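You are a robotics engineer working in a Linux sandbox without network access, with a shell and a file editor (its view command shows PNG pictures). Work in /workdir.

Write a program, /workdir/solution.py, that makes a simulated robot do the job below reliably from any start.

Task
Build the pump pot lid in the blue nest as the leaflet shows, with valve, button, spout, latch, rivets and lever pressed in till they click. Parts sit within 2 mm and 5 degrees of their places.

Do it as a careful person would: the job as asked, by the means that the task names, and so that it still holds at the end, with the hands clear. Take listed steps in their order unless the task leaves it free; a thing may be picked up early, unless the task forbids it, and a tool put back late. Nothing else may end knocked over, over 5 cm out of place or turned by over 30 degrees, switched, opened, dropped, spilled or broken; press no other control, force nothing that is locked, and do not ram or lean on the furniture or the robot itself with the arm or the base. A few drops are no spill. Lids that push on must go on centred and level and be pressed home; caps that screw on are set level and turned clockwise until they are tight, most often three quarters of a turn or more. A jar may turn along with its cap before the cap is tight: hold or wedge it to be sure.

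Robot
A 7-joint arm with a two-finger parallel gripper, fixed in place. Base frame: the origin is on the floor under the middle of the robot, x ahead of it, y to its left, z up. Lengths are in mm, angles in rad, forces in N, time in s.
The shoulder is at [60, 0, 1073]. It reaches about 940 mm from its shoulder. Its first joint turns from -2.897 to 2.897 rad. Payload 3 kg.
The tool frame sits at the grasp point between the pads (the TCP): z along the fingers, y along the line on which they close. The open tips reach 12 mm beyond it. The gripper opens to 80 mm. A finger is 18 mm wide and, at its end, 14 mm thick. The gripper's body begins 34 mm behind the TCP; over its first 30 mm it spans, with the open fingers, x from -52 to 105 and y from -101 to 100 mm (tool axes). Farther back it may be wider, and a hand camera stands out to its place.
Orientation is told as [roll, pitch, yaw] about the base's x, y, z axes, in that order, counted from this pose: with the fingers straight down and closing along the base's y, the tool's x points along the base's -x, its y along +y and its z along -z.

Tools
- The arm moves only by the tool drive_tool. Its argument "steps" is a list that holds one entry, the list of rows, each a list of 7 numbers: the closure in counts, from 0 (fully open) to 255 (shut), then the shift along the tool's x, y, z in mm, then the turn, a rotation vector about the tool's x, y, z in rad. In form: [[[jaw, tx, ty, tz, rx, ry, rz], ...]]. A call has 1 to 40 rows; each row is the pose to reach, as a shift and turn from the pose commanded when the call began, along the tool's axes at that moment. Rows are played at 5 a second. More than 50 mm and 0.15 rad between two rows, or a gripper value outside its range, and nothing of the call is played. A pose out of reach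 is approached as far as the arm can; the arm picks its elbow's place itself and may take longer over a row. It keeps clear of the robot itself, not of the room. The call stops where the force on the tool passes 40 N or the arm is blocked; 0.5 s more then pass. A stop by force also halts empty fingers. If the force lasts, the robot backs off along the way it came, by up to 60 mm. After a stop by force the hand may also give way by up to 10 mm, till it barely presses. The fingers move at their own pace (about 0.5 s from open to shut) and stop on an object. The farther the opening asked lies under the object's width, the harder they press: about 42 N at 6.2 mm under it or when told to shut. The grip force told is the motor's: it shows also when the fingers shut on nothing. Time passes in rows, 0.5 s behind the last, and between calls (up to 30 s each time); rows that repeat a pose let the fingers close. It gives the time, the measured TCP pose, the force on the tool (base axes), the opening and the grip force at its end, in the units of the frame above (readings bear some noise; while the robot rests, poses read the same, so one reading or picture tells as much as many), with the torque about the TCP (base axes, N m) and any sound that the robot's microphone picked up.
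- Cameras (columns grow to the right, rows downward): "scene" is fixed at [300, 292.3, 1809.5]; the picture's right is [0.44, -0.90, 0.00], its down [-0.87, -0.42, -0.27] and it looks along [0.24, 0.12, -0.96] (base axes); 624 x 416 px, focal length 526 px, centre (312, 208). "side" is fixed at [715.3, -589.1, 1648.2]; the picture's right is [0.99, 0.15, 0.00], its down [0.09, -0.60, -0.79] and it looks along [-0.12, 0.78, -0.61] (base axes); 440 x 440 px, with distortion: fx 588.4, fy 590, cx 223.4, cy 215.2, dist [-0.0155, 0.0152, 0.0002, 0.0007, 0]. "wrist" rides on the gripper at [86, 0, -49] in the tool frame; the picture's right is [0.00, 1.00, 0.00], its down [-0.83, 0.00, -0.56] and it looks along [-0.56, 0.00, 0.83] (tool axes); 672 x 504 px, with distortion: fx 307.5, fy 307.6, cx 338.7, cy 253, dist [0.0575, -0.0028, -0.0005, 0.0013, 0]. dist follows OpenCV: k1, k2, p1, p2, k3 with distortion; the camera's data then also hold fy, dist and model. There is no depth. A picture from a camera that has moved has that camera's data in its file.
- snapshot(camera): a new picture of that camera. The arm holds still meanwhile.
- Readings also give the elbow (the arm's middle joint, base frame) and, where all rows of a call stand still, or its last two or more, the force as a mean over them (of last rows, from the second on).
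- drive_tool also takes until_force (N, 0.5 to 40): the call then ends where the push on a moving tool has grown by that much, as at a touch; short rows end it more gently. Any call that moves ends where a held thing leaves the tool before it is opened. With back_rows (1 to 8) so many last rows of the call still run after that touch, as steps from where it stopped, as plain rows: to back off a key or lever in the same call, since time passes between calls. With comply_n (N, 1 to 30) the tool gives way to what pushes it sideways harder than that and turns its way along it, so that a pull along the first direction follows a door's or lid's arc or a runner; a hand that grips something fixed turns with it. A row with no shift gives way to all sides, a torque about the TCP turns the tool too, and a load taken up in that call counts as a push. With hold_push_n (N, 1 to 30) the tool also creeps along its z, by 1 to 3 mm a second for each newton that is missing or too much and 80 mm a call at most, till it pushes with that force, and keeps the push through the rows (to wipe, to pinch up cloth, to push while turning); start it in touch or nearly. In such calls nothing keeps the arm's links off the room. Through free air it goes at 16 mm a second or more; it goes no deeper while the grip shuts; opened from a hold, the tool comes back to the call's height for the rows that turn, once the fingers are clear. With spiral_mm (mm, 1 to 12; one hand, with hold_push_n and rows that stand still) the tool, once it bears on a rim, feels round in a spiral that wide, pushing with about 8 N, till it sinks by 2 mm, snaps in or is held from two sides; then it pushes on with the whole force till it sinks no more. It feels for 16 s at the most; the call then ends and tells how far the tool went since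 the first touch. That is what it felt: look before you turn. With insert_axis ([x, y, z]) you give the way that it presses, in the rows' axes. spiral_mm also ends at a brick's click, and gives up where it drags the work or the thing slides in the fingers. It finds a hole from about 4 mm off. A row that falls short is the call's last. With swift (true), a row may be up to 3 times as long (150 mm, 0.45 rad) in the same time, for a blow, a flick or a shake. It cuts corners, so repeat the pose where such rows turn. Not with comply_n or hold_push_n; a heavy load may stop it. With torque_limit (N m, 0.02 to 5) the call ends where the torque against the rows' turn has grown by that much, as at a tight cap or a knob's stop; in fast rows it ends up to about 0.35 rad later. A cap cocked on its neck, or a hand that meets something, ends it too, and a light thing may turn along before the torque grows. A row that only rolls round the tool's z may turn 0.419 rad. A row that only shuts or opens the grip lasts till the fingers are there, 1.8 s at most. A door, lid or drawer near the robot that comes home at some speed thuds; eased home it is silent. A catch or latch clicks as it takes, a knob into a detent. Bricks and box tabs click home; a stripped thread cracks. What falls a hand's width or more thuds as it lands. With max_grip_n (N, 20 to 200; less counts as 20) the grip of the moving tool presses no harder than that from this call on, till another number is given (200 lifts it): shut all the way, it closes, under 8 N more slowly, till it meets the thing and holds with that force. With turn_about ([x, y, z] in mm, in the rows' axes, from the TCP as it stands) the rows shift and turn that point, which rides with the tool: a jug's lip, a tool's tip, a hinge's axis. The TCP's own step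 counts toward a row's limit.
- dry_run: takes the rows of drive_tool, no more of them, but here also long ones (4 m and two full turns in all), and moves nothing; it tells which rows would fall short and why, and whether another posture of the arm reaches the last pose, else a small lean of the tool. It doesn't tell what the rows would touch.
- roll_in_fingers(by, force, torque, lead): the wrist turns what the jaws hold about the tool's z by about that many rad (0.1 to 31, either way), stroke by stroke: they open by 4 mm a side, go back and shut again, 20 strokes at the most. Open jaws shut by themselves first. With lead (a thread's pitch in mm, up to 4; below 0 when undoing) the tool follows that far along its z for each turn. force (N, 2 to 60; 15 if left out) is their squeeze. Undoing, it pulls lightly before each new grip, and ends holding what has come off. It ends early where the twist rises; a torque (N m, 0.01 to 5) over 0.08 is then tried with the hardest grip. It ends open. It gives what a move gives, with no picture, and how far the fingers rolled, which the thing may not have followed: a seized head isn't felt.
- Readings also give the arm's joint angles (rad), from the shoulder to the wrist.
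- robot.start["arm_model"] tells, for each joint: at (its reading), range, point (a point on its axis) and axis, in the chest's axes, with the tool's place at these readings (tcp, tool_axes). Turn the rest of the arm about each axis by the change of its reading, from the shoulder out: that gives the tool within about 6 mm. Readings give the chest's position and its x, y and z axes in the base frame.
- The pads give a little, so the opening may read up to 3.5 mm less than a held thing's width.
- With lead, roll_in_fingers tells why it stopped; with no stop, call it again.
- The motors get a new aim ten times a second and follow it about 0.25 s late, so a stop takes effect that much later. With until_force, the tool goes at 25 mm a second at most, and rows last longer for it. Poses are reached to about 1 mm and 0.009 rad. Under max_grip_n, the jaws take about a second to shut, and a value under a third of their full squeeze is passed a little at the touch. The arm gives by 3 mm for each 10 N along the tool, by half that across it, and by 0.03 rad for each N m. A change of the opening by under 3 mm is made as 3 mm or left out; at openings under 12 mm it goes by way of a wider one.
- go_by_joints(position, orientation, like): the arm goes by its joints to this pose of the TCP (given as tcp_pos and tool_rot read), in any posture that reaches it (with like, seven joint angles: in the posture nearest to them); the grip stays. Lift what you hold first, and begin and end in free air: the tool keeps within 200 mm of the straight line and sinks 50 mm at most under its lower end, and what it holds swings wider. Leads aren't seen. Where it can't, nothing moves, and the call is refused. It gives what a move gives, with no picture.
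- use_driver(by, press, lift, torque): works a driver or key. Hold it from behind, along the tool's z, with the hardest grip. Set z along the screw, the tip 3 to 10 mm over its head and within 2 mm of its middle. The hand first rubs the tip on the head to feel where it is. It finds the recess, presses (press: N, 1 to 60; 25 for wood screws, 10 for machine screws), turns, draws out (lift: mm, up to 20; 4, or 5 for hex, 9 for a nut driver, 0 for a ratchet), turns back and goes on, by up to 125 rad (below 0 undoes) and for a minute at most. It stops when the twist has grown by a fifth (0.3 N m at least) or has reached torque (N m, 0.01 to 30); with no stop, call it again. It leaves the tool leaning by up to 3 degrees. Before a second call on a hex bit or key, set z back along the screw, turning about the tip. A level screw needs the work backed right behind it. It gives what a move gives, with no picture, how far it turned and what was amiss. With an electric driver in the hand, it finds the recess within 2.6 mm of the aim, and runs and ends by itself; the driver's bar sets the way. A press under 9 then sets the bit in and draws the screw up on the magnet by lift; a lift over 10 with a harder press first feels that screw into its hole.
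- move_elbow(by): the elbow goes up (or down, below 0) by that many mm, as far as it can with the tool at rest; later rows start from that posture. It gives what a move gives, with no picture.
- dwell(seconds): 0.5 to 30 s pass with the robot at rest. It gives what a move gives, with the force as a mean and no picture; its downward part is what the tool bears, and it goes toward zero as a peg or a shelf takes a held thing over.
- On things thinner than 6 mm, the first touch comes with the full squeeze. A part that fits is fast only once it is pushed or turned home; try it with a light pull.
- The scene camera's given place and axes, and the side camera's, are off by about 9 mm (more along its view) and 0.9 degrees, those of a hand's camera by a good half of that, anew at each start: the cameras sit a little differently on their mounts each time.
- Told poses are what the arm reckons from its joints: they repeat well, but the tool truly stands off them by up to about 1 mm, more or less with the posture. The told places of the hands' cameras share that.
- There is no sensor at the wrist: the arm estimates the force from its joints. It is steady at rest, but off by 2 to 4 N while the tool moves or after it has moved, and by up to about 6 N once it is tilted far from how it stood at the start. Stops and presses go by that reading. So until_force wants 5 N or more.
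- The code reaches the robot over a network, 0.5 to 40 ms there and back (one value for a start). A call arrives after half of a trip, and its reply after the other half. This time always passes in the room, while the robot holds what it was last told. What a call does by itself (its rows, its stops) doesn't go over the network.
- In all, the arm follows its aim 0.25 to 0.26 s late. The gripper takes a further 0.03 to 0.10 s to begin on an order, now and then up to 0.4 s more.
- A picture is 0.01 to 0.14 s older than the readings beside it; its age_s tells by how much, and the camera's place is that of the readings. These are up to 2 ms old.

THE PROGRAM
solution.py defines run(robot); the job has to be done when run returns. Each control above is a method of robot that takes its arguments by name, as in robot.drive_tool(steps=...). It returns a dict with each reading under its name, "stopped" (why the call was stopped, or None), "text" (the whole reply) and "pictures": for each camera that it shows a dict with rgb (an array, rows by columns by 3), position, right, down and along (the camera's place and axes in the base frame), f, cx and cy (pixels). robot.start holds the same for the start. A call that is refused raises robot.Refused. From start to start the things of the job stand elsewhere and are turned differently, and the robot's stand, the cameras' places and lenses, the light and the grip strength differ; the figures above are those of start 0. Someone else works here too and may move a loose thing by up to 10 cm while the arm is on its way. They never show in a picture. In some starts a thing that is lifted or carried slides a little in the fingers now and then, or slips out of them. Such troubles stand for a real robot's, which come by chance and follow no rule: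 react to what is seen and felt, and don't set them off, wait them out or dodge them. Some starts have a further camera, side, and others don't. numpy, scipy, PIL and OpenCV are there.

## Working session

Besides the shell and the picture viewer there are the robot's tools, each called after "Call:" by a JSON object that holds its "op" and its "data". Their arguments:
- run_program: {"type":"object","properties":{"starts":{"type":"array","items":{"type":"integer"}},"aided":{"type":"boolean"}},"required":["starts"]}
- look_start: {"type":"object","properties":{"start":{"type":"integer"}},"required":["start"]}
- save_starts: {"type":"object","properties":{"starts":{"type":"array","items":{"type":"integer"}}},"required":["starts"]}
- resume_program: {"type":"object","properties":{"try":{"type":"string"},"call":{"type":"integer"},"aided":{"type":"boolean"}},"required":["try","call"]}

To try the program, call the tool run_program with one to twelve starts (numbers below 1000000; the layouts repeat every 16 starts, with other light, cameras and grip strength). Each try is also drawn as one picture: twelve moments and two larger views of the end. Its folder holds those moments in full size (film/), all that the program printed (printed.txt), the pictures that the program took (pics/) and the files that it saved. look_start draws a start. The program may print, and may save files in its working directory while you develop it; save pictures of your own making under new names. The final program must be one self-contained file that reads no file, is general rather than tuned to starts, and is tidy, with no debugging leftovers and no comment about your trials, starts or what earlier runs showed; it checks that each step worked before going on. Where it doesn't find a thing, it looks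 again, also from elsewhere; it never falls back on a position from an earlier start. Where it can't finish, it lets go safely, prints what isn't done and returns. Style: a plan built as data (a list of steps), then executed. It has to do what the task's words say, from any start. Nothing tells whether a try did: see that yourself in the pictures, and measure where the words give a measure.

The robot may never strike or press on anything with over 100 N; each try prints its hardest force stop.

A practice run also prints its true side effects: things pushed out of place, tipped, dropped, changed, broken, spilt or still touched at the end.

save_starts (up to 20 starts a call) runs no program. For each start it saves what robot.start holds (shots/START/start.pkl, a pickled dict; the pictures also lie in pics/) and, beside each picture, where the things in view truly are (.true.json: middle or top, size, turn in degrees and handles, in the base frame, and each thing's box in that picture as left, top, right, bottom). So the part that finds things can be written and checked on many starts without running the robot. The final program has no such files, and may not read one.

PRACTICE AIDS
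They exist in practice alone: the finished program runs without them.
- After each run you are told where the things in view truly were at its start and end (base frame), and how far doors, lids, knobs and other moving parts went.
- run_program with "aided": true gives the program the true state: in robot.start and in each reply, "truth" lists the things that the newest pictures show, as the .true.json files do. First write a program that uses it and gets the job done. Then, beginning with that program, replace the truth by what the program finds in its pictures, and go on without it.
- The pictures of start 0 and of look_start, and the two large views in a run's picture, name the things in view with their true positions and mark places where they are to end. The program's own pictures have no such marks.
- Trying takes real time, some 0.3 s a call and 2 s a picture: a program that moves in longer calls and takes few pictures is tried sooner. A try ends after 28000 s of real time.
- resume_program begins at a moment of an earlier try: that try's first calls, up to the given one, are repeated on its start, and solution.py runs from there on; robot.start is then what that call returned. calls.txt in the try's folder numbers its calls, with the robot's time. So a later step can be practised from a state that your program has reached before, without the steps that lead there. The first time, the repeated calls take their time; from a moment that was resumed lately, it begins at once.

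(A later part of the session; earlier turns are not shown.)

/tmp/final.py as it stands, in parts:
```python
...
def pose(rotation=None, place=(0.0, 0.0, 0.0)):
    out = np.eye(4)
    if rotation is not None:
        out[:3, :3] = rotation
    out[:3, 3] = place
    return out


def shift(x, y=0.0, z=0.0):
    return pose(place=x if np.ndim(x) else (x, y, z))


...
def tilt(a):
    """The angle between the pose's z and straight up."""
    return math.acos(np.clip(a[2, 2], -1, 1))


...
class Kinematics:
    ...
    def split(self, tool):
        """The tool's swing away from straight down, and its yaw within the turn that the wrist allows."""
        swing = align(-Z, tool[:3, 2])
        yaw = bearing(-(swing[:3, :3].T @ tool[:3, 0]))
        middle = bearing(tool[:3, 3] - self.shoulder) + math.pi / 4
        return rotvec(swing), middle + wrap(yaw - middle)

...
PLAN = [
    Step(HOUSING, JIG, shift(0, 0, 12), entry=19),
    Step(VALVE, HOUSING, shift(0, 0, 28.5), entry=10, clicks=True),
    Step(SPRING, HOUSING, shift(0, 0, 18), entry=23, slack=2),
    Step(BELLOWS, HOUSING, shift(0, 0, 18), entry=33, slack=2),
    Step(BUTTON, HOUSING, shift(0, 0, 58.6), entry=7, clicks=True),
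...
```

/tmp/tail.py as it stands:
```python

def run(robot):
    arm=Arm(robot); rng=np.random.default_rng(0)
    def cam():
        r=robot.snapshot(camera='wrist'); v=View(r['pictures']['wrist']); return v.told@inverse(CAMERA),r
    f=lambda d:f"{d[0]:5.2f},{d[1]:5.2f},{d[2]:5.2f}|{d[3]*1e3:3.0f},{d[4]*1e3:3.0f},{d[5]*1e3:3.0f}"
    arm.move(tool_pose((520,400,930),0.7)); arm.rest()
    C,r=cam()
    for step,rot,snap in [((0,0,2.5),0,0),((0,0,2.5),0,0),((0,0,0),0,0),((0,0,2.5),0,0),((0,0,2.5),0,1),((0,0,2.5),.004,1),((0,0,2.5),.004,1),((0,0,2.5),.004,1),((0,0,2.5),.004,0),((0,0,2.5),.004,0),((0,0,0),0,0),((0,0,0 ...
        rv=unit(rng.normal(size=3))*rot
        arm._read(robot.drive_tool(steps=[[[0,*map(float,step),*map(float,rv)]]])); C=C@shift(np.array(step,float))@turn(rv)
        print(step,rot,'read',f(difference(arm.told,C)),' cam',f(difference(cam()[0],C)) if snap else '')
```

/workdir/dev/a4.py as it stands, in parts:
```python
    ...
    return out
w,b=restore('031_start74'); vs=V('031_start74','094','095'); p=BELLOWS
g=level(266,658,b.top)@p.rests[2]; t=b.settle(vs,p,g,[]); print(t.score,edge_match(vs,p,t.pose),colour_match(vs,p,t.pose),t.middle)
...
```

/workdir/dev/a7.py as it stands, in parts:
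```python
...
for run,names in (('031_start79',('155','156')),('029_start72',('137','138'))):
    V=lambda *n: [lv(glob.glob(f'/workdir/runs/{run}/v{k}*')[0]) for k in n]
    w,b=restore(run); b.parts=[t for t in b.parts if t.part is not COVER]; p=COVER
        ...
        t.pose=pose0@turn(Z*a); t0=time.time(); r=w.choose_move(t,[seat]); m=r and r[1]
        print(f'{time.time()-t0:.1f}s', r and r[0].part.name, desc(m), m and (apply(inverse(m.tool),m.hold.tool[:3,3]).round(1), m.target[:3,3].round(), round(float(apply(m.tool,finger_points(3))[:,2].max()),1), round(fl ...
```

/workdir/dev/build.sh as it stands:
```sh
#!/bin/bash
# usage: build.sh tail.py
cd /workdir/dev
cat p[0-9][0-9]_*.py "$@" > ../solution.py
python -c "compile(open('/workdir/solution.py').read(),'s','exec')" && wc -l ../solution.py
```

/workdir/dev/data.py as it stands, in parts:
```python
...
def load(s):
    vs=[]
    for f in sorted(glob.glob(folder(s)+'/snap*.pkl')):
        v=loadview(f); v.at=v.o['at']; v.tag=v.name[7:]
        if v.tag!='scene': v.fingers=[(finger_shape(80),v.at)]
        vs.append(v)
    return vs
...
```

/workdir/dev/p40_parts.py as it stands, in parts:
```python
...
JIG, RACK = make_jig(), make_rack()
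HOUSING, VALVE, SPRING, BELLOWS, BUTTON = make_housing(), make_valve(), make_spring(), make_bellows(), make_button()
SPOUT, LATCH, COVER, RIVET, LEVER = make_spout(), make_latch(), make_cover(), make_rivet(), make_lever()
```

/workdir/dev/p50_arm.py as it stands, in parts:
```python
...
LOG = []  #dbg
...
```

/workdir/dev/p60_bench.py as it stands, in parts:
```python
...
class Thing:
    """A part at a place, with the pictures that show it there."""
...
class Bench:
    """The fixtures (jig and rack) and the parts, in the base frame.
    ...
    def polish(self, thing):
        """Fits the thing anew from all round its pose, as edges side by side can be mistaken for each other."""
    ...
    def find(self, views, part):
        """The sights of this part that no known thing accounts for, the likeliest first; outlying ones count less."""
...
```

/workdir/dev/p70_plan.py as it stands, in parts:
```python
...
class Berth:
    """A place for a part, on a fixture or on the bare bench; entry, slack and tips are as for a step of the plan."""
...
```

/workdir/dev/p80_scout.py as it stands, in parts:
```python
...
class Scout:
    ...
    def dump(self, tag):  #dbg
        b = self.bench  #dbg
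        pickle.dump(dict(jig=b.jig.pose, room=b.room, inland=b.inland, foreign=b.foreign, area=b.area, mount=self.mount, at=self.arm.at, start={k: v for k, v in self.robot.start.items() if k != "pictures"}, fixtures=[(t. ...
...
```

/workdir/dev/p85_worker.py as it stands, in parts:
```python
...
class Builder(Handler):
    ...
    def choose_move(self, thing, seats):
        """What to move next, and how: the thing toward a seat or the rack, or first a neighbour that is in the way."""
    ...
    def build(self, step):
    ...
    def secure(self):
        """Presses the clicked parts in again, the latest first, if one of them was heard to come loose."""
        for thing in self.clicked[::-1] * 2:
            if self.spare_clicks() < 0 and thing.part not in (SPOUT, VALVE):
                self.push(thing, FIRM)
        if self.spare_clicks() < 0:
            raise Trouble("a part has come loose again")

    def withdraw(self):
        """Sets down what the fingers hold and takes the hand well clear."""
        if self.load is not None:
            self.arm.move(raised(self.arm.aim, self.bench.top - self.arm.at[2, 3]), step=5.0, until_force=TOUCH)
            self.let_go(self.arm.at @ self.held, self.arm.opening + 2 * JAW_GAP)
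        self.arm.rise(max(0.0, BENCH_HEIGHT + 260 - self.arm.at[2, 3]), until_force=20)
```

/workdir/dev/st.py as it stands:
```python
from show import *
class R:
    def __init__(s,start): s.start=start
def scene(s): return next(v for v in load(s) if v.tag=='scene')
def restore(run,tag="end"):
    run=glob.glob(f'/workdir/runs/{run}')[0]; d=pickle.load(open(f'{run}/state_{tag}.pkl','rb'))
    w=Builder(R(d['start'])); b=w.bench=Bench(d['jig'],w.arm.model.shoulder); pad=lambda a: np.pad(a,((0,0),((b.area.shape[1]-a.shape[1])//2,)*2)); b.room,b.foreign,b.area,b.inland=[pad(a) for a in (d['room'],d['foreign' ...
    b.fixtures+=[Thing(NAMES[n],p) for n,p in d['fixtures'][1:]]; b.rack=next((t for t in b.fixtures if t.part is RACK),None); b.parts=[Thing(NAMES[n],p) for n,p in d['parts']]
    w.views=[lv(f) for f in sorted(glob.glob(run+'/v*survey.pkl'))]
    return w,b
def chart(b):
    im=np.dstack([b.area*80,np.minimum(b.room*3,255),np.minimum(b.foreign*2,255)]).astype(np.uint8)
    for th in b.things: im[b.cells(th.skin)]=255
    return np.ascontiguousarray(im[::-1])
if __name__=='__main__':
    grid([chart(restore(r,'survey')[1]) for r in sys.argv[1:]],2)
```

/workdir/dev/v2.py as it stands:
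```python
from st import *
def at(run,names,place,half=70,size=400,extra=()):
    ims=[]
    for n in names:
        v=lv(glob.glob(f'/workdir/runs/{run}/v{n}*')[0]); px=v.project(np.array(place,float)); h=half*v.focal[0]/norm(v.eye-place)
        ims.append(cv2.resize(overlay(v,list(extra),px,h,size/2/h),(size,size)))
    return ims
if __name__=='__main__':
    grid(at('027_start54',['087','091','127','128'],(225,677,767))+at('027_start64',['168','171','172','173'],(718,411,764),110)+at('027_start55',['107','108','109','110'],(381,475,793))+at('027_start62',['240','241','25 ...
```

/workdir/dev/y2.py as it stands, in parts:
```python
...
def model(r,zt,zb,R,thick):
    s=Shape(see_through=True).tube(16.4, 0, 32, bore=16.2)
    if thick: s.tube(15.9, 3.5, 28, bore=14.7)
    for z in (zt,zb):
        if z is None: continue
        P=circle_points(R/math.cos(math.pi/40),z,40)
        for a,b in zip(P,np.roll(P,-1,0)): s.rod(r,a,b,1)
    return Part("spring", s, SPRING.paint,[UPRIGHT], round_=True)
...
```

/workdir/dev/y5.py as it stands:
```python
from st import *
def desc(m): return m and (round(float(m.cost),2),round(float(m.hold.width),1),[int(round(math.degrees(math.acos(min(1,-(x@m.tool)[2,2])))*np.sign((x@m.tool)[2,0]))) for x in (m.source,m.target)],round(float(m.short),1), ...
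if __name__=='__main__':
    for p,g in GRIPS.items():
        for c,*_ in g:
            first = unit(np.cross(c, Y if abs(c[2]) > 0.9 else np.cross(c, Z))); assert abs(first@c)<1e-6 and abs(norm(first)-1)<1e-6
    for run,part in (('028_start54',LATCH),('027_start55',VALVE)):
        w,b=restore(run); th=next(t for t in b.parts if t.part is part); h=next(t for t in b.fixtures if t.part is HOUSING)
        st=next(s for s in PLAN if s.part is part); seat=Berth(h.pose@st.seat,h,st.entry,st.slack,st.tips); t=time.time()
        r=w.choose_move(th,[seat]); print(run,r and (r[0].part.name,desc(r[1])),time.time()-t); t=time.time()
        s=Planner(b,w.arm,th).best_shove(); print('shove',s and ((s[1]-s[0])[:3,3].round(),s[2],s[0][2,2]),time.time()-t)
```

```bash
cd /workdir/dev; cat p60_bench.py
```

```text
# ---------------------------------------------------------------------------
# What is known of the bench, and finding things on it
# ---------------------------------------------------------------------------

WORK_AREA = ((-620, 620), (-280, 360))
CELL = 2.5
REACH = 900
NEST_ROOM = 160
LEAFLET_FOOT = 180
OUTLYING = 450
TALL = 300
SEARCH_ORDER = (COVER, HOUSING, BELLOWS, BUTTON, LATCH, LEVER, VALVE, SPRING, SPOUT, RIVET)
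SURE, CLEAR, PLAIN, LIKELY = 0.68, 0.58, 0.48, 0.4
ASKEW = (3, 3, 3, 0.15, 0.15, 0.15)
BOLD = ("red", "yellow", "green")
WIDE = (HOUSING, COVER)


class Thing:
    """A part at a place, with the pictures that show it there."""

    def __init__(self, part, where, views=(), score=1.0):
        self.part, self.pose, self.views, self.score = part, where, list(views), score

    @property
    def middle(self):
        return apply(self.pose, self.part.middle)

    @property
    def skin(self):
        return apply(self.pose, self.part.skin)

    def distance(self, points):
        return self.part.shape.distance(apply(inverse(self.pose), points))

    def gap_to(self, other):
        return float(other.distance(self.skin).min())


def disc(radius):
    return cv2.getStructuringElement(cv2.MORPH_ELLIPSE, (2 * int(radius / CELL) + 1,) * 2)


def depth_in(mask):
    """How far each cell is from the nearest one outside the mask."""
    return cv2.distanceTransform(mask.astype(np.uint8), cv2.DIST_L2, 5) * CELL


def peaks(image, apart, least, count):
    image, found = image.copy(), []
    while len(found) < count and image.max() > least:
        row, column = np.unravel_index(image.argmax(), image.shape)
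        found.append((row, column))
        cv2.circle(image, (int(column), int(row)), int(apart), 0.0, -1)
    return found


@functools.cache
def ways_in_nest(part):
    """Poses in the jig's frame, but for a turn about the bore, in which the part could stay wedged in the nest."""
    heights = np.linspace(-1, 1, 40 if part.round else 600)
    ups = np.array([polar(math.sqrt(1 - z * z), 0 if part.round else 2.4 * k) + Z * z for k, z in enumerate(heights)])
    offsets = np.array(list(itertools.product(np.arange(-12, 12.1, 1.5), repeat=2)))
    centre, poses, lifts = part.crust.mean(0), [], []
    for up in ups:
        turned = align(up, Z) @ shift(-centre)
        x, y, z = apply(turned, part.skin[::5]).T
        lift = (np.where(np.hypot(x + offsets[:, :1], y + offsets[:, 1:]) > BORE + 0.6, NEST_TOP, PLATE_TOP) - z).max(1)
        poses.append(shift(*offsets[lift < lift.min() + 0.1].mean(0), lift.min()) @ turned)
        lifts.append(lift.min())
    lowest_near = np.where(ups @ ups.T > 0.976, lifts, np.inf).min(1)
    return list(itertools.compress(poses, lifts < lowest_near + 0.5))


class Bench:
    """The fixtures (jig and rack) and the parts, in the base frame.

    The maps tell for each cell: area, whether parts are sought there; room, how far the bare bench goes on round it;
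    inland, how far off the bench's edge is; foreign, how high a thing that is no part of the job may be.
    mirages are sights that a closer look didn't bear out; mishaps are poses of the tool at which something failed.
    due holds the seat of the part that is being built in.
    """

    def __init__(self, jig, shoulder):
        self.jig, self.rack = Thing(JIG, jig), None
        self.fixtures, self.parts = [self.jig], []
        self.mirages, self.mishaps, self.due = [], [], {}
        self.shoulder = shoulder
        xs, ys = np.meshgrid(*(np.arange(low, high, CELL) for low, high in WORK_AREA))
        self.flat = np.stack([xs, ys, 0 * xs], -1)
        self.lay_grid()
        self.area = self.distance < REACH
        self.room, self.inland = np.zeros((2, *xs.shape), np.float32)
        self.foreign = np.clip(1.5 * (ys - LEAFLET_FOOT), 55, TALL).astype(np.float32)

    def lay_grid(self):
        self.top = self.jig.pose[2, 3]
        self.grid = apply(self.jig.pose, self.flat)
        self.distance = np.linalg.norm((self.grid - self.shoulder)[..., :2], axis=-1)

    @property
    def things(self):
        return self.fixtures + self.parts

    def solids(self, *but):
        return [(thing.part.shape, thing.pose) for thing in self.things if thing not in but]

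    def height(self, points):
        """The height of the bench, the jig or the rack under each point."""
        tops = [(thing.part.shape.height(apply(inverse(thing.pose), points)), thing) for thing in self.fixtures]
        return np.max([np.where(top > 0, top + thing.pose[2, 3], self.top) for top, thing in tops], 0)

    def cells(self, points):
        local = apply(inverse(self.jig.pose), points)
        return tuple(np.clip((local[..., axis] - WORK_AREA[axis][0]) / CELL, 0, size - 1).astype(int)
                     for axis, size in zip((1, 0), self.area.shape))

    def footprint(self, thing, margin):
        hull = cv2.convexHull(np.array(self.cells(thing.skin)[::-1], np.int32).T)
        return cv2.dilate(cv2.fillConvexPoly(np.zeros(self.area.shape, np.uint8), hull, 1), disc(margin))

    def plan_of(self, views, colour, lift, others):
        """For each view, how much of this colour it shows over each cell, and how well it sees the cell."""
        surface = self.grid + Z * np.asarray(lift)[..., None]
        shares, weights = [], []
        for view in views:
            pixels = view.project(surface)
            steepness = (unit(view.eye - surface)[..., 2]).astype(np.float32)
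            shares.append(view.sample(pixels, colour_share(view.rgb, colour)))
            weights.append(view.sample(pixels, view.uncovered(others)) * view.within(pixels, 2) * steepness ** 3)
        return np.array(shares), np.array(weights)

    def bare_cells(self, views):
        """The cells of the jig's own bench that hold nothing but things of the job."""
        shares, weights = self.plan_of(views, "bench", 0.0, self.solids())
        bare = cv2.medianBlur(((shares > 0.5) & (weights > 0.05)).any(0).astype(np.uint8), 5)
        unseen = (weights < 0.05).all(0)
        for thing in self.things:
            bare |= self.footprint(thing, 8) | self.footprint(thing, 90) & unseen
        _, labels = cv2.connectedComponents(cv2.morphologyEx(bare, cv2.MORPH_OPEN, disc(5)))
        joined = labels == labels[self.cells(self.jig.middle)]
        return cv2.morphologyEx(joined.astype(np.uint8), cv2.MORPH_CLOSE, disc(5))

    def chart(self, views):
        """Draws the maps of the bench from these views."""
        bare = self.bare_cells(views)
        depth = depth_in(np.pad(bare, 40) == 0)[40:-40, 40:-40]
        wide = cv2.dilate(cv2.erode(bare, disc(25), borderValue=0), disc(25))
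        beyond = depth_in(depth < 70) < 80
        whole = cv2.fillConvexPoly(0 * bare, cv2.convexHull(cv2.findNonZero(wide)), 1)
        self.area = ~beyond & (whole > 0) & (self.distance < REACH)
        self.room, self.inland = (depth_in(np.pad(mask, 1))[1:-1, 1:-1] for mask in (bare, whole))
        behind_open_bench = np.maximum.accumulate(cv2.dilate((self.room > 75).astype(np.uint8), disc(60)))
        in_a_bay = np.maximum.accumulate(wide) & np.maximum.accumulate(wide[::-1])[::-1]
        at_the_ends = (self.flat[..., 1] < LEAFLET_FOOT) & (np.abs(self.flat[..., 0]) > OUTLYING)
        upright = np.maximum(depth - 15, 0) * at_the_ends
        taken = behind_open_bench | in_a_bay
        taken = (taken | cv2.dilate(taken & (upright > 3), disc(100))) & (bare == 0)
        self.foreign = np.minimum(15 + 1.6 * depth + 10 * upright, TALL) * taken
        self.foreign[:, [0, -1]] = TALL

    def beware(self, place):
        """Takes all that isn't bare bench round this place to be tall."""
        self.foreign[(self.room == 0) & (np.linalg.norm((self.grid - place)[..., :2], axis=-1) < 200)] = TALL

    def good_views(self, views, part, place, others, count):
        """The views that show this place best."""
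        ring = place + np.vstack([circle_points(0.5 * part.radius, 0, 6), np.zeros(3)])
        merits = [view.open_to(ring, view.in_the_way(others, place, part.radius)).mean() ** 3
                  * unit(view.eye - place)[2] / norm(view.eye - place) for view in views]
        return [views[k] for k in np.argsort(merits)[::-1][:count] if merits[k] > 1e-4]

    def gap(self, part, where):
        """How far the part is off the nearest top; below 0 if it is sunk into one, an upright peg aside."""
        skin = apply(where, part.skin)
        gaps = np.min([skin[:, 2] - self.top, *(thing.distance(skin) for thing in self.fixtures)], 0)
        if part.peg and where[2, 2] > 0.75 and apply(where, -Z * part.peg)[2] > self.top + 3:
            gaps = np.where(part.skin[:, 2] < -part.proud, np.maximum(gaps, 0.0), gaps)
        return float(gaps.min())

    def support(self, part, where):
        """1 if the part touches a top, down to a half if it floats or is sunk in."""
        return 1 - 0.5 * ramp(abs(self.gap(part, where)), 2.0, 5.0)

    def credit(self, part, place):
        """1, or less where a sight of the part has proved false before or the letters on the jig could feign one."""
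        doubts = sum(other.part is part and norm(other.middle - place) < 15 for other in self.mirages)
        on_label = np.abs(apply(inverse(self.jig.pose), place) - LABEL_MIDDLE)[:2] < LABEL_REACH
        return 0.85 ** min(doubts + 1.5 * on_label.all(), 2)

    def settle(self, views, part, guess, others):
        """The guess fitted to the views: resting flat if that suits them, else leaning."""
        def judged(where, factor):
            score = factor * agreement(views, part, where, others) * self.support(part, where)
            score *= ramp(in_sight(views, part, where, others), 0.2, 0.45)
            if score > 0.3 and apply(where, part.skin)[:, 2].min() < self.top + 3 and self.gap(part, where) > -2:
                score *= ramp(bench_around(views, part, where, others), 0.0, 0.45)
            return Thing(part, where, views, score * self.credit(part, apply(where, part.middle)))

        flat = judged(fit(views, part, guess, (5, 5, 0.4, 0.01, 0.01, 0.2), others, (4, 3, 2)), 1.0)
        propped = (self.height(apply(guess, part.skin)) > self.top + 5).any() or part in WIDE and flat.score < PLAIN
        doubtful = part.peg and flat.score < 0.78 and all(norm(view.eye - flat.middle) < 230 for view in views)
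        if len(views) < 2 or not (propped or doubtful) or flat.score < (0.15 if part in WIDE else 0.25):
            return flat
        leaning = judged(fit(views, part, guess, (5, 5, 5, 0.3, 0.3, 0.3), others, (6, 4, 3, 2, 2)), 0.94)
        return max(flat, leaning, key=lambda thing: thing.score)

    def polish(self, thing):
        """Fits the thing anew from all round its pose, as edges side by side can be mistaken for each other."""
        part, views, others = thing.part, thing.views, self.solids(thing)

        def merit(where):
            outline = outline_match(views, part, where, others) if part.paint[0][0] in BOLD else 1.0
            return edge_match(views, part, where, others) * outline ** 2 * self.support(part, where)

        if self.in_rack(thing) or part.lies_flat(thing.pose):
            guesses = [shift(offset) @ thing.pose for offset in (0 * Z, *circle_points(1.6, 0, 4))]
            thing.pose, _ = best_fit(views, part, guesses, (2, 2, 0.15, 0.003, 0.003, 0.1), others)
        else:
            guesses = [nudge(thing.pose, np.r_[Z * lift, polar(lean, yaw)])
                       for lift in (-3, 0, 3, 5) for lean in (0.12, 0.25) for yaw in angles(8)]
            fits = [fit(views, part, guess, ASKEW, others, (4, 3, 2, 2)) for guess in guesses]
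            thing.pose = max(thing.pose, *fits, key=merit)

    def examine_wedged(self, views, part, guesses, others):
        """The best of these many ways in which the part could be stuck, fitted freely."""
        def best(poses, count):
            return sorted(poses, key=lambda where: -edge_match(views, part, where, others))[:count]

        fits = [fit(views, part, guess, ASKEW, others, (5,)) for guess in best(guesses, min(80, len(guesses) // 4))]
        return max((self.settle(views, part, where, others) for where in best(fits, 2 + len(fits) // 12)),
                   key=lambda thing: thing.score)

    def examine_nest(self, views, part, others):
        """The best way in which the part could be wedged in the nest's bore."""
        views = self.good_views(views, part, apply(self.jig.pose, Z * NEST_TOP), others, 3)
        guesses = [self.jig.pose @ turn(Z * yaw) @ way for way in ways_in_nest(part) for yaw in angles(30)]
        return self.examine_wedged(views, part, guesses, others)

    def examine_tumbled(self, views, part, place, others):
        """The best way in which a wide part could be propped up or upturned here: its lean first, then its spin."""
        views = self.good_views(views, part, place + Z * part.radius, others, 3)
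        guesses = [shift(place + Z * height) @ turn(polar(lean, yaw)) @ shift(-part.middle) for height in (50, 30, 75)
                   for lean in (0.2, 0.5, 0.8, 1.1) for yaw in angles(12)] + [shift(place) @ part.laid(UPSIDE_DOWN)]
        found = []
        for _, guess in match(views[0], part, guesses, part.radius, others) if views else []:
            where = fit(views, part, guess, 5 * np.array(ASKEW), others, (9, 7, 5, 3, 2))
            if not part.lies_flat(where):
                spins = [where @ turn(Z * yaw) for yaw in angles(90)]
                where = max(spins, key=lambda spun: agreement(views, part, spun, others))
                found.append(self.settle(views, part, fit(views, part, where, ASKEW, others), others))
        return max(found, key=lambda thing: thing.score, default=None)

    def examine(self, views, part, place, radius, others):
        """The best way in which the part could lie, stand, lean or stick in a hole near this place."""
        floor = np.r_[place[:2], self.height(place)]
        views = self.good_views(views, part, floor + Z * apply(part.rests[0], part.middle)[2], others, 3)
        holes = [hole for hole in self.holes(part) if norm((hole[:3, 3] - place)[:2]) < 25]
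        heights = np.arange(0, max(part.peg - part.proud - 2, 1), 4.5)
        guesses = [raised(hole, height) for hole in holes for height in heights]
        matches = match(views[0], part, part.resting_poses(floor), radius, others, 4) if views else []
        guesses += [guess @ shift(Z * echo) for merit, guess in matches if merit > max(0.1, 0.7 * matches[0][0])
                    for echo in part.as_seen(guess).echoes]
        found = [self.settle(views, part, guess, others) for guess in guesses]
        if holes and part.peg and len(views) > 1 and 0.15 < max(thing.score for thing in found) < SURE:
            jammed = [raised(hole, -part.proud) @ turn(polar(lean, yaw)) @ shift(0, 0, part.peg - 1.2 / lean)
                      for hole in holes for lean in (0.2, 0.35, 0.5, 0.65) for yaw in angles(12)]
            found.append(self.examine_wedged(views, part, jammed, others))
        return max(found, key=lambda thing: thing.score, default=None)

    def likely_places(self, views, part):
        """Places over the bare bench that show the part's colour; a bold colour counts on the fixtures too."""
        colour = part.paint[0][0]
        bold = colour in BOLD
        others = self.solids(*self.fixtures) if bold else self.solids()
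        lift = apply(part.rests[0], part.middle)[2] + (self.height(self.grid) - self.top if bold else 0.0)
        shares, weights = self.plan_of(views, colour, lift, others)
        amount = ((shares * weights).sum(0) / (weights.sum(0) + 0.05) * self.area).astype(np.float32)
        size = part.radius / CELL
        blobs = cv2.GaussianBlur(amount, (0, 0), 0.5 * size) - 0.8 * cv2.GaussianBlur(amount, (0, 0), 1.2 * size)
        return [self.grid[cell] for cell in peaks(blobs * self.area, 1.2 * size, 0.012, 12)]

    def fixture_places(self, views, part):
        """Places on the jig and the rack with edges that they don't have of their own."""
        relief = self.height(self.grid) - self.top
        surface = self.grid + Z * (relief + 4)[..., None]
        busy, seen = np.zeros((2, *self.area.shape), np.float32)
        for view in views:
            mask = view.uncovered(self.solids(*self.fixtures))
            for thing in self.fixtures:
                for pixel in view.project(apply(thing.pose, thing.part.shape.contour(
                        apply(inverse(thing.pose), view.eye))[:, :3])):
                    cv2.circle(mask, (int(pixel[0]), int(pixel[1])), 4, 0.0, -1)
            pixels = view.project(surface)
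            weight = view.sample(pixels, mask) * view.within(pixels) * unit(view.eye - surface)[..., 2] ** 4
            busy += weight * view.sample(pixels, edge_maps(view.tone).max(0))
            seen += weight
        near = cv2.dilate((relief > 5).astype(np.uint8), disc(4))
        busy = cv2.GaussianBlur(busy / (seen + 0.3) * near, (0, 0), 0.35 * part.radius / CELL)
        return [self.grid[cell] for cell in peaks(busy * near, part.radius / CELL, 0.02, 24)]

    def sockets(self, part):
        return [self.rack.pose @ socket for socket in part.sockets if self.rack]

    def holes(self, part):
        return self.sockets(part) + self.due.get(part, [])

    def hole_places(self, _, part):
        return [hole[:3, 3] for hole in self.holes(part)]

    def in_rack(self, thing):
        offsets = [norm((socket - thing.pose)[:3, 3]) for socket in self.sockets(thing.part)]
        return tilt(thing.pose) < 0.3 and min(offsets, default=np.inf) < 4.5

    def from_nest(self, thing):
        return norm((thing.middle - self.jig.pose[:3, 3])[:2])

    def overlaps(self, thing):
        """Whether a known part is this very thing, or takes up the room of one that is too small to push it aside."""
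        gaps = [other.distance(thing.skin) for other in self.things
                if other.part is thing.part or other in self.parts and thing.part not in WIDE]
        return any((gap < -1.5).mean() > 0.05 or (gap < 1.2).mean() > 0.3 for gap in gaps)

    def is_gone(self, views, thing):
        """Whether the views have a good sight of the thing's place and don't show it there."""
        part, others = thing.part, self.solids(thing)
        views = [view for view in views if norm(view.eye - thing.middle) < 320
                 and len(view.visible(part.shape, thing.pose, view.in_the_way(others, thing.middle, part.radius))) > 30]
        if not views:
            return False
        seen = fit(views, part, thing.pose, (1, 1, 0.4, 0.01, 0.01, 0.03), others)
        return agreement(views, part, seen, others) < 0.25

    def sightings(self, views, part):
        """What the views may show of this part, in the likeliest places first."""
        others, in_nest = self.solids(), False
        pale = part.paint[0][0] not in BOLD and part.radius < 40
        for places_of in (self.likely_places, self.hole_places, self.fixture_places)[:3 if pale else 1]:
            for place in places_of(views, part):
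                in_nest |= norm((place - self.jig.pose[:3, 3])[:2]) < BORE and self.height(place) < self.top + NEST_TOP
                yield self.examine(views, part, place, 0.5 * part.radius + 5, others)
        if in_nest and part.radius < 30:
            yield self.examine_nest(views, part, others)
        for place in self.likely_places(views, part)[:3] if part in WIDE else []:
            yield self.examine_tumbled(views, part, place, others)

    def find(self, views, part):
        """The sights of this part that no known thing accounts for, the likeliest first; outlying ones count less."""
        found = []
        for thing in filter(None, self.sightings(views, part)):
            thing.score *= 1 - 0.3 * ramp(self.from_nest(thing), OUTLYING - 20, OUTLYING + 50)
            if thing.score > LIKELY and not self.overlaps(thing):
                found.append(thing)
                if thing.score >= SURE:
                    break
        found.sort(key=lambda thing: -thing.score)
        return [thing for k, thing in enumerate(found)
                if all(norm(thing.middle - other.middle) > 20 for other in found[:k])]
```

```bash
cd /workdir/dev; cat p80_scout.py
```

```text
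# ---------------------------------------------------------------------------
# Going about over the bench and looking at it
# ---------------------------------------------------------------------------

CAMERA = shift(86, 0, -49) @ turn(Y * -math.radians(34)) @ turn(Z * math.pi / 2)
BENCH_HEIGHT = 750.0
HEADROOM = 20.0
LEG = 50.0
HOLLOWS = {JIG: 80, HOUSING: 65, COVER: 40, BELLOWS: 30}

# Place in the jig's frame, distance, the tool's yaw from the arm's heading, and its lean.
NEST_VIEWS = [((0, -20, 15), 230, yaw, lean) for yaw, lean in ((-1.5, 0.55), (0.0, 0.0), (1.5, 0.0), (3.0, 0.6))]
BENCH_VIEWS = [((-200, -10, 0), 340, 3.0, 0.6), ((220, -10, 0), 340, 3.0, 0.6),
               ((250, -40, 0), 340, 0.0, 0.5), ((-280, -20, 0), 340, 0.0, 0.5)]


def find_jig(view):
    """The jig's pose from a fixed camera's picture, or None."""
    blue = cv2.GaussianBlur(colour_share(view.rgb, "blue"), (0, 0), 1) > 0.5
    _, _, sizes, centres = cv2.connectedComponentsWithStats(blue.astype(np.uint8))
    best, most = None, 0.6
    for size, place in zip(sizes[1:, 4], view.on_level(centres, BENCH_HEIGHT + NEST_TOP)[1:]):
        if 1500 < size * (norm(place - view.eye) / view.focal[0]) ** 2 < 9000:
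            guesses = [level(*place[:2], BENCH_HEIGHT, yaw) for yaw in angles(72)]
            for _, guess in match(view, JIG, guesses, 20, keep=2):
                where = fit([view], JIG, guess, (20, 20, 1, 0.002, 0.002, 0.2), reaches=(3, 2, 2))
                score = agreement([view], JIG, where)
                if score > most:
                    best, most = level(*where[:3, 3], bearing(where[:3, 0])), score
    return best


SHOTS, INJECT, DROPPED, RNG = [0], 0.0, set(), np.random.default_rng()  #dbg
def say(*a):  #dbg
    print(*[(("[" + " ".join(f"{k:.1f}" if abs(k) > .15 else f"{k:.2f}".replace("0.", ".") for k in x) + "]") if isinstance(x, np.ndarray) else f"{x:.2f}" if isinstance(x, float) else x) for x in a], file=open("say.txt", "a"))  #dbg
def keep(view, tag, items):  #dbg
    pickle.dump(dict(picture=view.picture, pose=view.pose, tool=view.tool, opening=view.opening, items=[(p.name, w) for p, w in items]), open(f"v{view.number:03d}{tag}.pkl", "wb"))  #dbg
import pickle  #dbg
np.set_printoptions(suppress=True, linewidth=200)  #dbg
class Scout:
    """Moves the hand through free air and keeps the knowledge of the bench up to date."""

    def __init__(self, robot):
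        self.robot, self.arm = robot, Arm(robot)
        self.mount, self.bench, self.views = np.eye(4), None, []
        self.load, self.held, self.width = None, None, 0.0

    def holding(self):
        return not self.arm.emptied and self.arm.opening > max(0.5 * self.width, self.width - 6)

    def snap(self):
        self.arm.rest()
        reply = self.robot.snapshot(camera="wrist")
        picture = reply["pictures"]["wrist"]
        self.truth = reply.get("truth", [])  #dbg
        view = View(picture, self.mount)
        view.tool = view.told @ inverse(CAMERA)
        view.fingers = [(finger_shape(round(self.arm.opening)), view.tool)]
        self.arm.learn(view.tool)
        view.picture, view.opening, view.number = picture, self.arm.opening, SHOTS[0]; SHOTS[0] += 1  #dbg
        return view

    def safe_route(self, goal, like, lack):
        """Stops for a load on a bow to the goal, chosen so that it would do least harm if it slipped out anywhere."""
        arm, bench = self.arm, self.bench
        a, b, turning = arm.at[:3, 3], goal[:3, 3], np.abs(like - arm.joints).max()
        low, load = min(a[2], b[2]), apply(self.held, self.load.part.skin)
        reaches = [norm((end - bench.shoulder)[:2]) for end in (a, b)]

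        def bow(aside):
            bend = (a + b) / 2 + aside
            count = math.ceil(max((norm(bend - a) + norm(b - bend)) / LEG, turning / 0.33, 1))
            places = {s: (1 - s) ** 2 * a + 2 * s * (1 - s) * bend + s * s * b for s in np.arange(1, count) / count}
            return [pose((arm.at if s < 0.5 else goal)[:3, :3], (x, y, low)) for s, (x, y, _) in places.items()]

        def risk(stop):
            place, fall = stop[:3, 3], apply(stop, load)[:, 2].min() + max(0.0, lack(stop)) - bench.top
            over_edge = math.exp(-(bench.inland[bench.cells(place)] / (30 + 0.8 * fall)) ** 2)
            into_hollow = sum(0.2 * math.exp(-(norm((place - thing.middle)[:2]) / HOLLOWS[thing.part]) ** 2)
                              for thing in bench.things if thing.part in HOLLOWS)
            awkward = not min(*reaches, 420) - 15 < norm((place - bench.shoulder)[:2]) < max(*reaches, 740) + 15
            return over_edge + into_hollow + awkward + 0.004 + 0.0004 * fall

        bows = [bow(aside) for size in (0, 60, 130, 220, 320) for aside in circle_points(size, 0, 12 if size else 1)]
        return min(bows, key=lambda stops: sum(map(risk, stops))) if norm((b - a)[:2]) > LEG or turning > 0.3 else []

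    def lay_way(self, goal, opening, headroom, like):
        """Stops up to over the goal, as low as the things on the way allow, and the legs between them by the joints."""
        arm, terrain = self.arm, Terrain(self.bench, self.bench.things)
        outline = np.vstack([HAND_BODY, finger_points(round(arm.opening)), finger_points(round(opening or arm.opening)),
                             *([apply(self.held, self.load.part.skin)] if self.load else [])])

        def lack(where):
            return headroom - terrain.clearance(terrain.wide, where, outline)[0]

        def height_for(way):
            low = min(way[0][2, 3], way[-1][2, 3])
            needs = [max(low, where[2, 3]) + short for where, short in zip(way, map(lack, way)) if short > 2]
            return max(needs, default=0)

        stops = [arm.at, *(self.safe_route(goal, like, lack) if self.load and like is not None else []), goal]
        for _ in range(12):
            legs = [] if like is None else arm.legs_through(stops, like)
            ways = [[arm.model.forward(joints)[0] for joints in leg] for leg in legs]
            stops = [stops[0], *(way[0] for way in ways[1:]), stops[-1]]
            heights = [height_for(way) for way in ways or [[stops[0], *arm.between(*stops, 12.0, 0.08)]]]
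            if not any(heights):
                break
            stops = [raised(stop, max(0.0, height - stop[2, 3]))
                     for stop, height in zip(stops, np.maximum([0, *heights], [*heights, 0]))]
        return stops, legs

    def cross(self, goal, opening, headroom, like):
        """Goes across to over the goal, by the joints if given a posture; it backs away from anything that it meets."""
        arm, step = self.arm, 15.0 if self.load else 45.0
        stops, legs = self.lay_way(goal, opening, headroom, like)
        self.load and len(stops) > 2 and say(" route", [(int(self.bench.inland[self.bench.cells(s[:3, 3])]), round(apply(s @ self.held, self.load.part.skin)[:, 2].min() - self.bench.top)) for s in stops])  #dbg
        if stops[0][2, 3] > arm.at[2, 3] + 3 and not arm.rise(stops[0][2, 3] - arm.at[2, 3], step=step) and self.load:
            return False
        if opening is not None and arm.counts(opening) != arm.jaw:
            arm.set_jaws(opening)
        for last, stop, leg in zip(stops, stops[1:], legs or [None]):
            if self.load and self.drop_at is not None:  #dbg
                self.drop_at -= 1 / (len(stops) - 1)  #dbg
                if self.drop_at < 0: self.inject(shift(30 * unit((stop - last)[:3, 3])) @ arm.aim); return False  #dbg
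            arrived = arm.sweep(leg, stop) if legs else arm.move(stop, step)
            if arm.knocked:
                self.bench.beware(arm.at[:3, 3])
                if legs:
                    arm.sweep([arm.joints, leg[0]], last)
                else:
                    arm.move(last, step)
            if not arrived or self.load and not self.holding():
                return False
        return True

    def travel(self, tool, above=0.0, opening=None):
        """Goes to a height above the pose, in a posture from which the tool can come straight down to it."""
        arm, goal = self.arm, raised(tool, above)
        like, arrived = arm.model.posture(tool).joints, False
        for way in ((HEADROOM, like), (HEADROOM + 60, like), (HEADROOM, None)):
            with contextlib.suppress(self.robot.Refused):
                arrived = self.cross(goal, opening, *way)
                break
            say("REFUSED", way[0], arm.at[:3, 3], goal[:3, 3], like)  #dbg
        if not arrived or arm.aim[2, 3] > goal[2, 3] + 2 and not arm.move(goal, until_force=12):
            slipped = self.load and not self.holding()
            raise Trouble(f"the {self.load.part.name} slipped out" if slipped else "the hand was held up on its way")

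    def viewpoint(self, place, distance, yaw, lean):
        """A tool pose near this yaw and lean from which the camera has the place in its middle."""
        terrain = Terrain(self.bench, self.bench.things)
        heading = bearing(place - self.arm.model.shoulder)
        yaws, leans = heading + np.arange(-1.8, 3.4, 0.3), (0.6, 0.45, 0.3, 0.15, 0.0, -0.15)
        choices = itertools.product(yaws, leans, (0, 25, 50, 90))
        for *turns, farther in sorted(choices, key=lambda c: abs(c[0] - yaw) + 3 * abs(c[1] - lean) + c[2] / 40):
            tool = tool_pose((0, 0, 0), *turns)
            tool = shift(place - apply(tool @ CAMERA, Z * (distance + farther))) @ tool
            is_clear = terrain.hand_clearance(tool, round(self.arm.opening)) > HEADROOM
            if is_clear and self.arm.model.posture(tool).margin > 0.25:
                return tool
        raise Trouble("there is no place to look from")

    def look(self, place, distance, lean, yaw=None, opening=None):
        self.travel(self.viewpoint(place, distance, self.arm.yaw if yaw is None else yaw, lean), opening=opening)
        return self.snap()

    def tour(self, stations):
        views = []
        for spot, distance, yaw, lean in stations:
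            place = apply(self.bench.jig.pose, spot)
            heading = bearing(place - self.arm.model.shoulder)
            with contextlib.suppress(Trouble):
                views.append(self.look(place, distance, lean, heading + yaw, FULL_OPENING))
        return views

    def locate_jig(self):
        """Finds the jig with the fixed camera, swinging the arm aside if it is in the way."""
        picture, home = self.robot.start["pictures"]["scene"], self.arm.at
        for swing in (-0.7, 0.7, None):
            jig = find_jig(View(picture))
            if jig is not None:
                self.bench = Bench(jig, self.arm.model.shoulder)
                return
            if swing is not None:
                self.arm.move(shift(self.arm.model.shoulder) @ turn(Z * swing) @ shift(-self.arm.model.shoulder) @ home)
                picture = self.robot.snapshot(camera="scene")["pictures"]["scene"]
        raise Trouble("the jig isn't to be seen")

    def refine_mount(self, views, reaches):
        """Fits the camera's mount and the fixtures' places together."""
        fixtures = self.bench.fixtures

        def unpack(state):
            poses = [nudge(thing.pose, np.r_[x, y, state[6], 0, 0, yaw])
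                     for thing, (x, y, yaw) in zip(fixtures, state[7:].reshape(-1, 3))]
            return self.mount @ nudge(np.eye(4), state[:6]), poses

        def sights(state):
            mount, poses = unpack(state)
            return [(view, view.told @ mount, thing.part.shape, where, view.fingers)
                    for view in views for thing, where in zip(fixtures, poses)]

        spread = [6, 6, 6, 0.01, 0.01, 0.01, 10] + [10, 10, 0.05] * len(fixtures)
        self.mount, poses = unpack(adjust(sights, spread, reaches))
        for thing, where in zip(fixtures, poses):
            thing.pose = where
        for view in views:
            view.pose = view.told @ self.mount
        self.bench.lay_grid()

    def calibrate(self):
        """Learns how the camera truly sits on the hand, from pictures of the jig taken all round it."""
        views, jig = self.tour(NEST_VIEWS), self.bench.jig
        slopes, places = [np.c_[np.zeros((3, 3)), 0.1 * np.eye(3)]], [np.zeros(3)]
        for view in views:
            for _, guess in match(view, JIG, [jig.pose], 35, keep=1):
                seen = fit([view], JIG, guess, (10, 10, 10, 0.01, 0.01, 0.05), reaches=(6, 4, 2, 2))
                slopes.append(np.c_[np.eye(3), -view.told[:3, :3]])
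                places.append(seen[:3, 3])
        if len(places) < 4:
            raise Trouble("the jig isn't where the fixed camera showed it")
        solution = np.linalg.lstsq(np.vstack(slopes), np.concatenate(places), rcond=None)[0]
        self.mount, jig.pose = shift(solution[3:]), level(*solution[:3], bearing(seen[:3, 0]))
        self.refine_mount(views, (5, 3, 2))
        if agreement(views, JIG, jig.pose) < LIKELY:
            raise Trouble("the pictures of the jig don't agree")
        self.views = views

    def survey(self, parts):
        """Finds the rack and these parts."""
        bench = self.bench
        self.views += self.tour(BENCH_VIEWS)
        bench.chart(self.views)
        for rack in bench.find(self.views, RACK)[:1]:
            bench.rack, rack.pose = rack, level(*rack.pose[:2, 3], bench.top, bearing(rack.pose[:3, 0]))
            bench.fixtures.append(rack)
            with contextlib.suppress(Trouble):
                self.views.append(self.look(rack.middle, 200, 0.3))
        self.refine_mount(self.views, (4, 3, 2, 2))
        for part in sorted(parts, key=SEARCH_ORDER.index):
            sights = bench.find(self.views, part)
            bench.parts += (self.confirm(sights) if sights and sights[0].score < CLEAR else sights)[:1]
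        bench.chart(self.views)
        for view in self.views: keep(view, "survey", [])  #dbg
        self.dump("survey")  #dbg
        say("mount", self.mount[:3, 3], "top", bench.top, " ".join(f"{t.part.name[:3]}{t.score:.2f}" for t in bench.things))  #dbg

    def inject(self, toward):  #dbg
        arm, self.drop_at = self.arm, None  #dbg
        arm.play([(arm.aim + toward) / 2]); arm.jaw = arm.counts(arm.opening + 7); arm.play([toward]); arm.emptied = True  #dbg
        say("INJECT", self.load.part.name, apply(inverse(self.bench.jig.pose) @ arm.at @ self.held, self.load.part.middle))  #dbg
    def dump(self, tag):  #dbg
        b = self.bench  #dbg
        pickle.dump(dict(jig=b.jig.pose, room=b.room, inland=b.inland, foreign=b.foreign, area=b.area, mount=self.mount, at=self.arm.at, start={k: v for k, v in self.robot.start.items() if k != "pictures"}, fixtures=[(t.part.name, t.pose) for t in b.fixtures], parts=[(t.part.name, t.pose) for t in b.parts]), open(f"state_{tag}.pkl", "wb"))  #dbg
    def err(self, part, where):  #dbg
        m = apply(where, part.middle)  #dbg
        return min((m - t["centre"] for t in self.truth if t["name"].endswith(part.name)), key=norm, default=np.zeros(0)).round(1)  #dbg
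    def inspect(self, thing, roam=True):
        """The thing as two close pictures show it there, or, with roam, elsewhere in them; None if they don't."""
        bench, part, others = self.bench, thing.part, self.bench.solids()
        try:
            views = [self.look(thing.middle, 150 + part.radius, lean) for lean in (0.6, 0.0)]
        except Trouble:
            bench.mirages.append(thing)
            return None
        seen = [bench.settle(views, part, thing.pose, others)]
        if seen[0].score < SURE:
            seen += filter(None, [bench.examine(views, part, thing.middle, 0.5 * part.radius + 5, others)])
        if seen[-1].score < SURE:
            seen += bench.find(views, part)[:2]
        say("inspect", part.name, views[0].number, [(round(float(t.score), 2), round(norm(t.middle - thing.middle))) for t in seen], "err", self.err(part, max(seen, key=lambda t: t.score).pose))  #dbg
        for view in views: keep(view, "inspect", [(part, max(seen, key=lambda t: t.score).pose)])  #dbg
        seen = [sight for sight in seen if sight.score > PLAIN and not bench.overlaps(sight)]
        for sight in sorted(seen, key=lambda sight: -sight.score):
            if norm(sight.middle - thing.middle) < 40:
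                bench.polish(sight)
                bench.foreign[bench.footprint(sight, 12) > 0] = 0
                return sight
            confirmed = roam and self.inspect(sight, roam=False)
            if confirmed:
                return confirmed
        if not roam:
            bench.mirages.append(thing)
        return None

    def confirm(self, sights):
        """What close looks make of the first few sights, the best first."""
        found = []
        for sight in sights[:3]:
            say("confirm", sight.part.name, sight.score)  #dbg
            if all(thing.score < CLEAR for thing in found):
                found += filter(None, [self.inspect(sight, roam=False)])
        return sorted(found, key=lambda thing: -thing.score)

    def search(self, part, near):
        """Looks for the part round a place, and then all over the bench; a faint sight counts if there is no better."""
        bench, found = self.bench, []
        around = [(apply(inverse(bench.jig.pose), near), 280, yaw, 0.45) for yaw in (0.0, 1.5)]
        for stations in (around, BENCH_VIEWS, NEST_VIEWS):
            if all(thing.score < CLEAR for thing in found):
                views = self.tour(stations)
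                for view in views: keep(view, "search", [])  #dbg
                found += self.confirm(bench.find(views, part)) if views else []
        if not found:
            raise Trouble(f"the {part.name} isn't to be found")
        return max(found, key=lambda thing: thing.score)

    def measure(self, thing):
        """Finds the thing afresh, wherever it has got to."""
        self.bench.parts.remove(thing)
        try:
            seen = self.inspect(thing) or self.search(thing.part, thing.middle)
            thing.pose, thing.views = seen.pose, seen.views
        finally:
            self.bench.parts.append(thing)

    def check(self, things):
        for thing in list(things):
            say("CHECK", thing.part.name)  #dbg
            with contextlib.suppress(Trouble):
                self.measure(thing)

    def locate(self, thing):
        """Measures the thing, and then those near it that its pictures don't show where they were."""
        self.measure(thing)
        self.check(other for other in self.bench.parts if other is not thing and self.bench.is_gone(thing.views, other))
```

```bash
cd /workdir/dev; export OMP_NUM_THREADS=1; ls /workdir/runs/031_start74/state*; cat > a8.py <<'EOF'
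from v2 import *
from y5 import desc
import time,sys
run='031_start74'
V=lambda *n: [lv(glob.glob(f'/workdir/runs/{run}/v{k}*')[0]) for k in n]
w,b=restore(run); p=BELLOWS
print([t.part.name for t in b.fixtures],[t.part.name for t in b.parts])
b.parts=[t for t in b.parts if t.part is not p]; b.fixtures=[t for t in b.fixtures if t.part is not p]
t=b.find(V('094','095'),p)[0]; b.polish(t); b.parts.append(t); print(t.middle,tilt(t.pose))
base=next(x for x in b.fixtures if x.part is HOUSING); seat=Berth(base.pose@shift(0,0,18),base,33,2)
for k in range(4):
    t0=time.time(); r=w.choose_move(t,[seat]); m=r and r[1]
    print(f'{time.time()-t0:.1f}s', r and r[0].part.name, desc(m))
    if not m or m.berth is seat: break
    t.pose=m.target
EOF
python a8.py
```

```text
/workdir/runs/031_start74/state_end.pkl
/workdir/runs/031_start74/state_prepared.pkl
/workdir/runs/031_start74/state_survey.pkl
['jig', 'rack', 'housing', 'valve', 'spring'] ['lever', 'cover', 'button', 'spout', 'latch', 'rivet', 'rivet', 'rivet', 'bellows']
[266.13743417 658.3670548  769.80137473] 3.1371629209369676
4.6s bellows (3.16, 56.0, [-25, 65], 1.5, None, 0.0)
0.6s bellows (2.34, 56.0, [45, -45], 1.9, 'housing', 1.0)
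```

```bash
cd /workdir/runs; grep -E "^ *1076[ :.]" 031_start79/calls.txt | cut -c1-150; grep -E "^ *574[ :.]" 031_start74/calls.txt | cut -c1-150; grep -E "^ *576[ :.]" 031_start78/calls.txt | cut -c1-150; head -3 031_start78/calls.txt | cut -c1-150; ls -d 03*
```

```text
1076 1493.4 s snapshot
574 807.3 s snapshot
576 960.5 s snapshot
1 3.1 s go_by_joints
2 3.8 s drive_tool
3 3.8 s snapshot
030_start66
031_start74
031_start75
031_start76
031_start77
031_start78
031_start79
032_start79
033_start79
034_start79
035_start79
```

```bash
cd /workdir/dev; cat > mktail2.py <<'EOF'
import sys,pickle,zlib,base64,glob,numpy as np
# args: run:time:first:n ...
allv={}
for a in sys.argv[1:]:
    run,t,first,n=a.split(':')
    d=pickle.load(open(glob.glob(f'/workdir/runs/{run}')[0]+'/state_end.pkl','rb'))
    for k in ('room','inland','foreign'): d[k]=np.minimum(d[k],255).round().astype(np.uint8)
    d.pop('start'); d['first'],d['n']=int(first),int(n); allv[float(t)]=d
blob=base64.b64encode(zlib.compress(pickle.dumps(allv))).decode()
open('tail_r.py','w').write(f'''

def run(robot):
    import base64, zlib
    d = pickle.loads(zlib.decompress(base64.b64decode("{blob}")))
    d = d[min(d, key=lambda t: abs(t - robot.start["t"]))]
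    N = {{p.name: p for p in (JIG, RACK, HOUSING, VALVE, SPRING, BELLOWS, BUTTON, SPOUT, LATCH, COVER, RIVET, LEVER)}}
    w = Builder(robot); b = w.bench = Bench(d["jig"], w.arm.model.shoulder); w.mount = d["mount"]; b.area = d["area"]
    b.room, b.inland, b.foreign = [d[k].astype(np.float32) for k in ("room", "inland", "foreign")]
    b.fixtures += [Thing(N[n], p) for n, p in d["fixtures"][1:]]; b.rack = next(t for t in b.fixtures if t.part is RACK)
    b.parts = [Thing(N[n], p) for n, p in d["parts"]]
    w.clicked = [t for t in b.fixtures if any(s.part is t.part and s.clicks for s in PLAN)]; w.arm.clicks = len(w.clicked)
    try:
        for step in PLAN[d["first"]:d["first"] + d["n"]]:
            w.build(step); w.secure()
        print("built")
    except Trouble as t:
        print("Stopped", t)
    finally:
        w.dump("end"); open("log.txt", "w").write("\\n".join(" ".join(map(str, row)) for row in LOG))
    w.withdraw()
''')
EOF
python mktail2.py 031_start79:1493:7:1 031_start74:807:3:1 031_start78:960:0:1; ./build.sh tail_r.py
```

```text
2589 ../solution.py
```

Call:
{"op": "resume_program", "data": {"try": "031_start79", "call": 1076, "aided": true}}

```text
start 79: the program ran to its end; ended at 1678 s after 148 calls; force stops 0; side effects: none; picture: runs/036_start79/film.png
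truly, at the start (base frame, mm): black lid housing middle [120.0, 760.0, 779.0], turned 84.0 degrees; large steel spring middle [391.0, 587.0, 766.0], turned 40.0 degrees; white pump bellows middle [258.0, 547.0, 770.0], turned 137.0 degrees; blue lid cover middle [668.0, 302.0, 764.0], turned 93.0 degrees; green air valve middle [494.0, 317.0, 781.0], turned -45.0 degrees; grey pump button middle [387.0, 334.0, 764.0], turned -121.0 degrees; chrome spout middle [443.0, 244.0, 761.0], turned 136.0 degrees; red thumb latch middle [603.0, 405.0, 757.0], turned 113.0 degrees; white push rivet middle [323.0, 566.0, 756.0], turned -73.0 degrees; white push rivet middle [453.0, 416.0, 759.0], turned -7.0 degrees; white push rivet middle [545.0, 486.0, 756.0], turned -54.0 degrees; yellow lock lever middle [524.0, 285.0, 783.0], turned -45.0 degrees
truly, at the end (base frame, mm): black lid housing middle [426.0, 482.0, 791.0], turned -45.0 degrees; white pump bellows middle [436.0, 492.0, 800.0], turned 134.0 degrees; blue lid cover middle [436.0, 492.0, 827.0], turned -46.0 degrees; grey pump button middle [436.0, 492.0, 828.0], turned -124.0 degrees; chrome spout middle [383.0, 440.0, 794.0], turned -45.0 degrees; red thumb latch middle [480.0, 536.0, 809.0], turned -45.0 degrees; white push rivet middle [465.0, 288.0, 778.0], turned -177.0 degrees; white push rivet middle [522.0, 232.0, 778.0], turned -178.0 degrees; white push rivet middle [494.0, 260.0, 778.0], turned 154.0 degrees; yellow lock lever middle [524.0, 285.0, 783.0], turned -45.0 degrees; leaflet middle [652.0, 699.0, 883.0], turned -30.0 degrees
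Trying again, as the cover slipped out.
built
```

Call:
{"op": "resume_program", "data": {"try": "031_start74", "call": 574, "aided": true}}

```text
start 74: the program ran to its end; ended at 907 s after 73 calls; force stops 0; side effects: none; picture: runs/037_start74/film.png
truly, at the start (base frame, mm): black lid housing middle [352.0, 730.0, 779.0], turned 44.0 degrees; large steel spring middle [144.0, 706.0, 766.0], turned -78.0 degrees; white pump bellows middle [311.0, 608.0, 770.0], turned -117.0 degrees; blue lid cover middle [597.0, 480.0, 764.0], turned -58.0 degrees; green air valve middle [564.0, 388.0, 781.0], turned -45.0 degrees; grey pump button middle [604.0, 630.0, 764.0], turned 144.0 degrees; chrome spout middle [714.0, 377.0, 761.0], turned -54.0 degrees; red thumb latch middle [672.0, 562.0, 757.0], turned -91.0 degrees; white push rivet middle [455.0, 624.0, 756.0], turned -1.0 degrees; white push rivet middle [449.0, 336.0, 756.0], turned -171.0 degrees; white push rivet middle [679.0, 622.0, 756.0], turned -174.0 degrees; yellow lock lever middle [594.0, 356.0, 783.0], turned -45.0 degrees
truly, at the end (base frame, mm): black lid housing middle [497.0, 553.0, 791.0], turned -45.0 degrees; large steel spring middle [507.0, 562.0, 796.0], turned -100.0 degrees; white pump bellows middle [506.0, 563.0, 800.0], turned -14.0 degrees; blue lid cover middle [610.0, 471.0, 764.0], turned -58.0 degrees; green air valve middle [506.0, 562.0, 792.0], turned -31.0 degrees; grey pump button middle [227.0, 715.0, 764.0], turned 104.0 degrees; chrome spout middle [652.0, 267.0, 774.0], turned -44.0 degrees; red thumb latch middle [628.0, 319.0, 784.0], turned 135.0 degrees; white push rivet middle [536.0, 360.0, 778.0], turned 144.0 degrees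; white push rivet middle [592.0, 303.0, 778.0], turned -110.0 degrees; white push rivet middle [565.0, 331.0, 778.0], turned -101.0 degrees; yellow lock lever middle [594.0, 356.0, 783.0], turned -45.0 degrees; leaflet middle [731.0, 784.0, 883.0], turned -42.0 degrees
built
```

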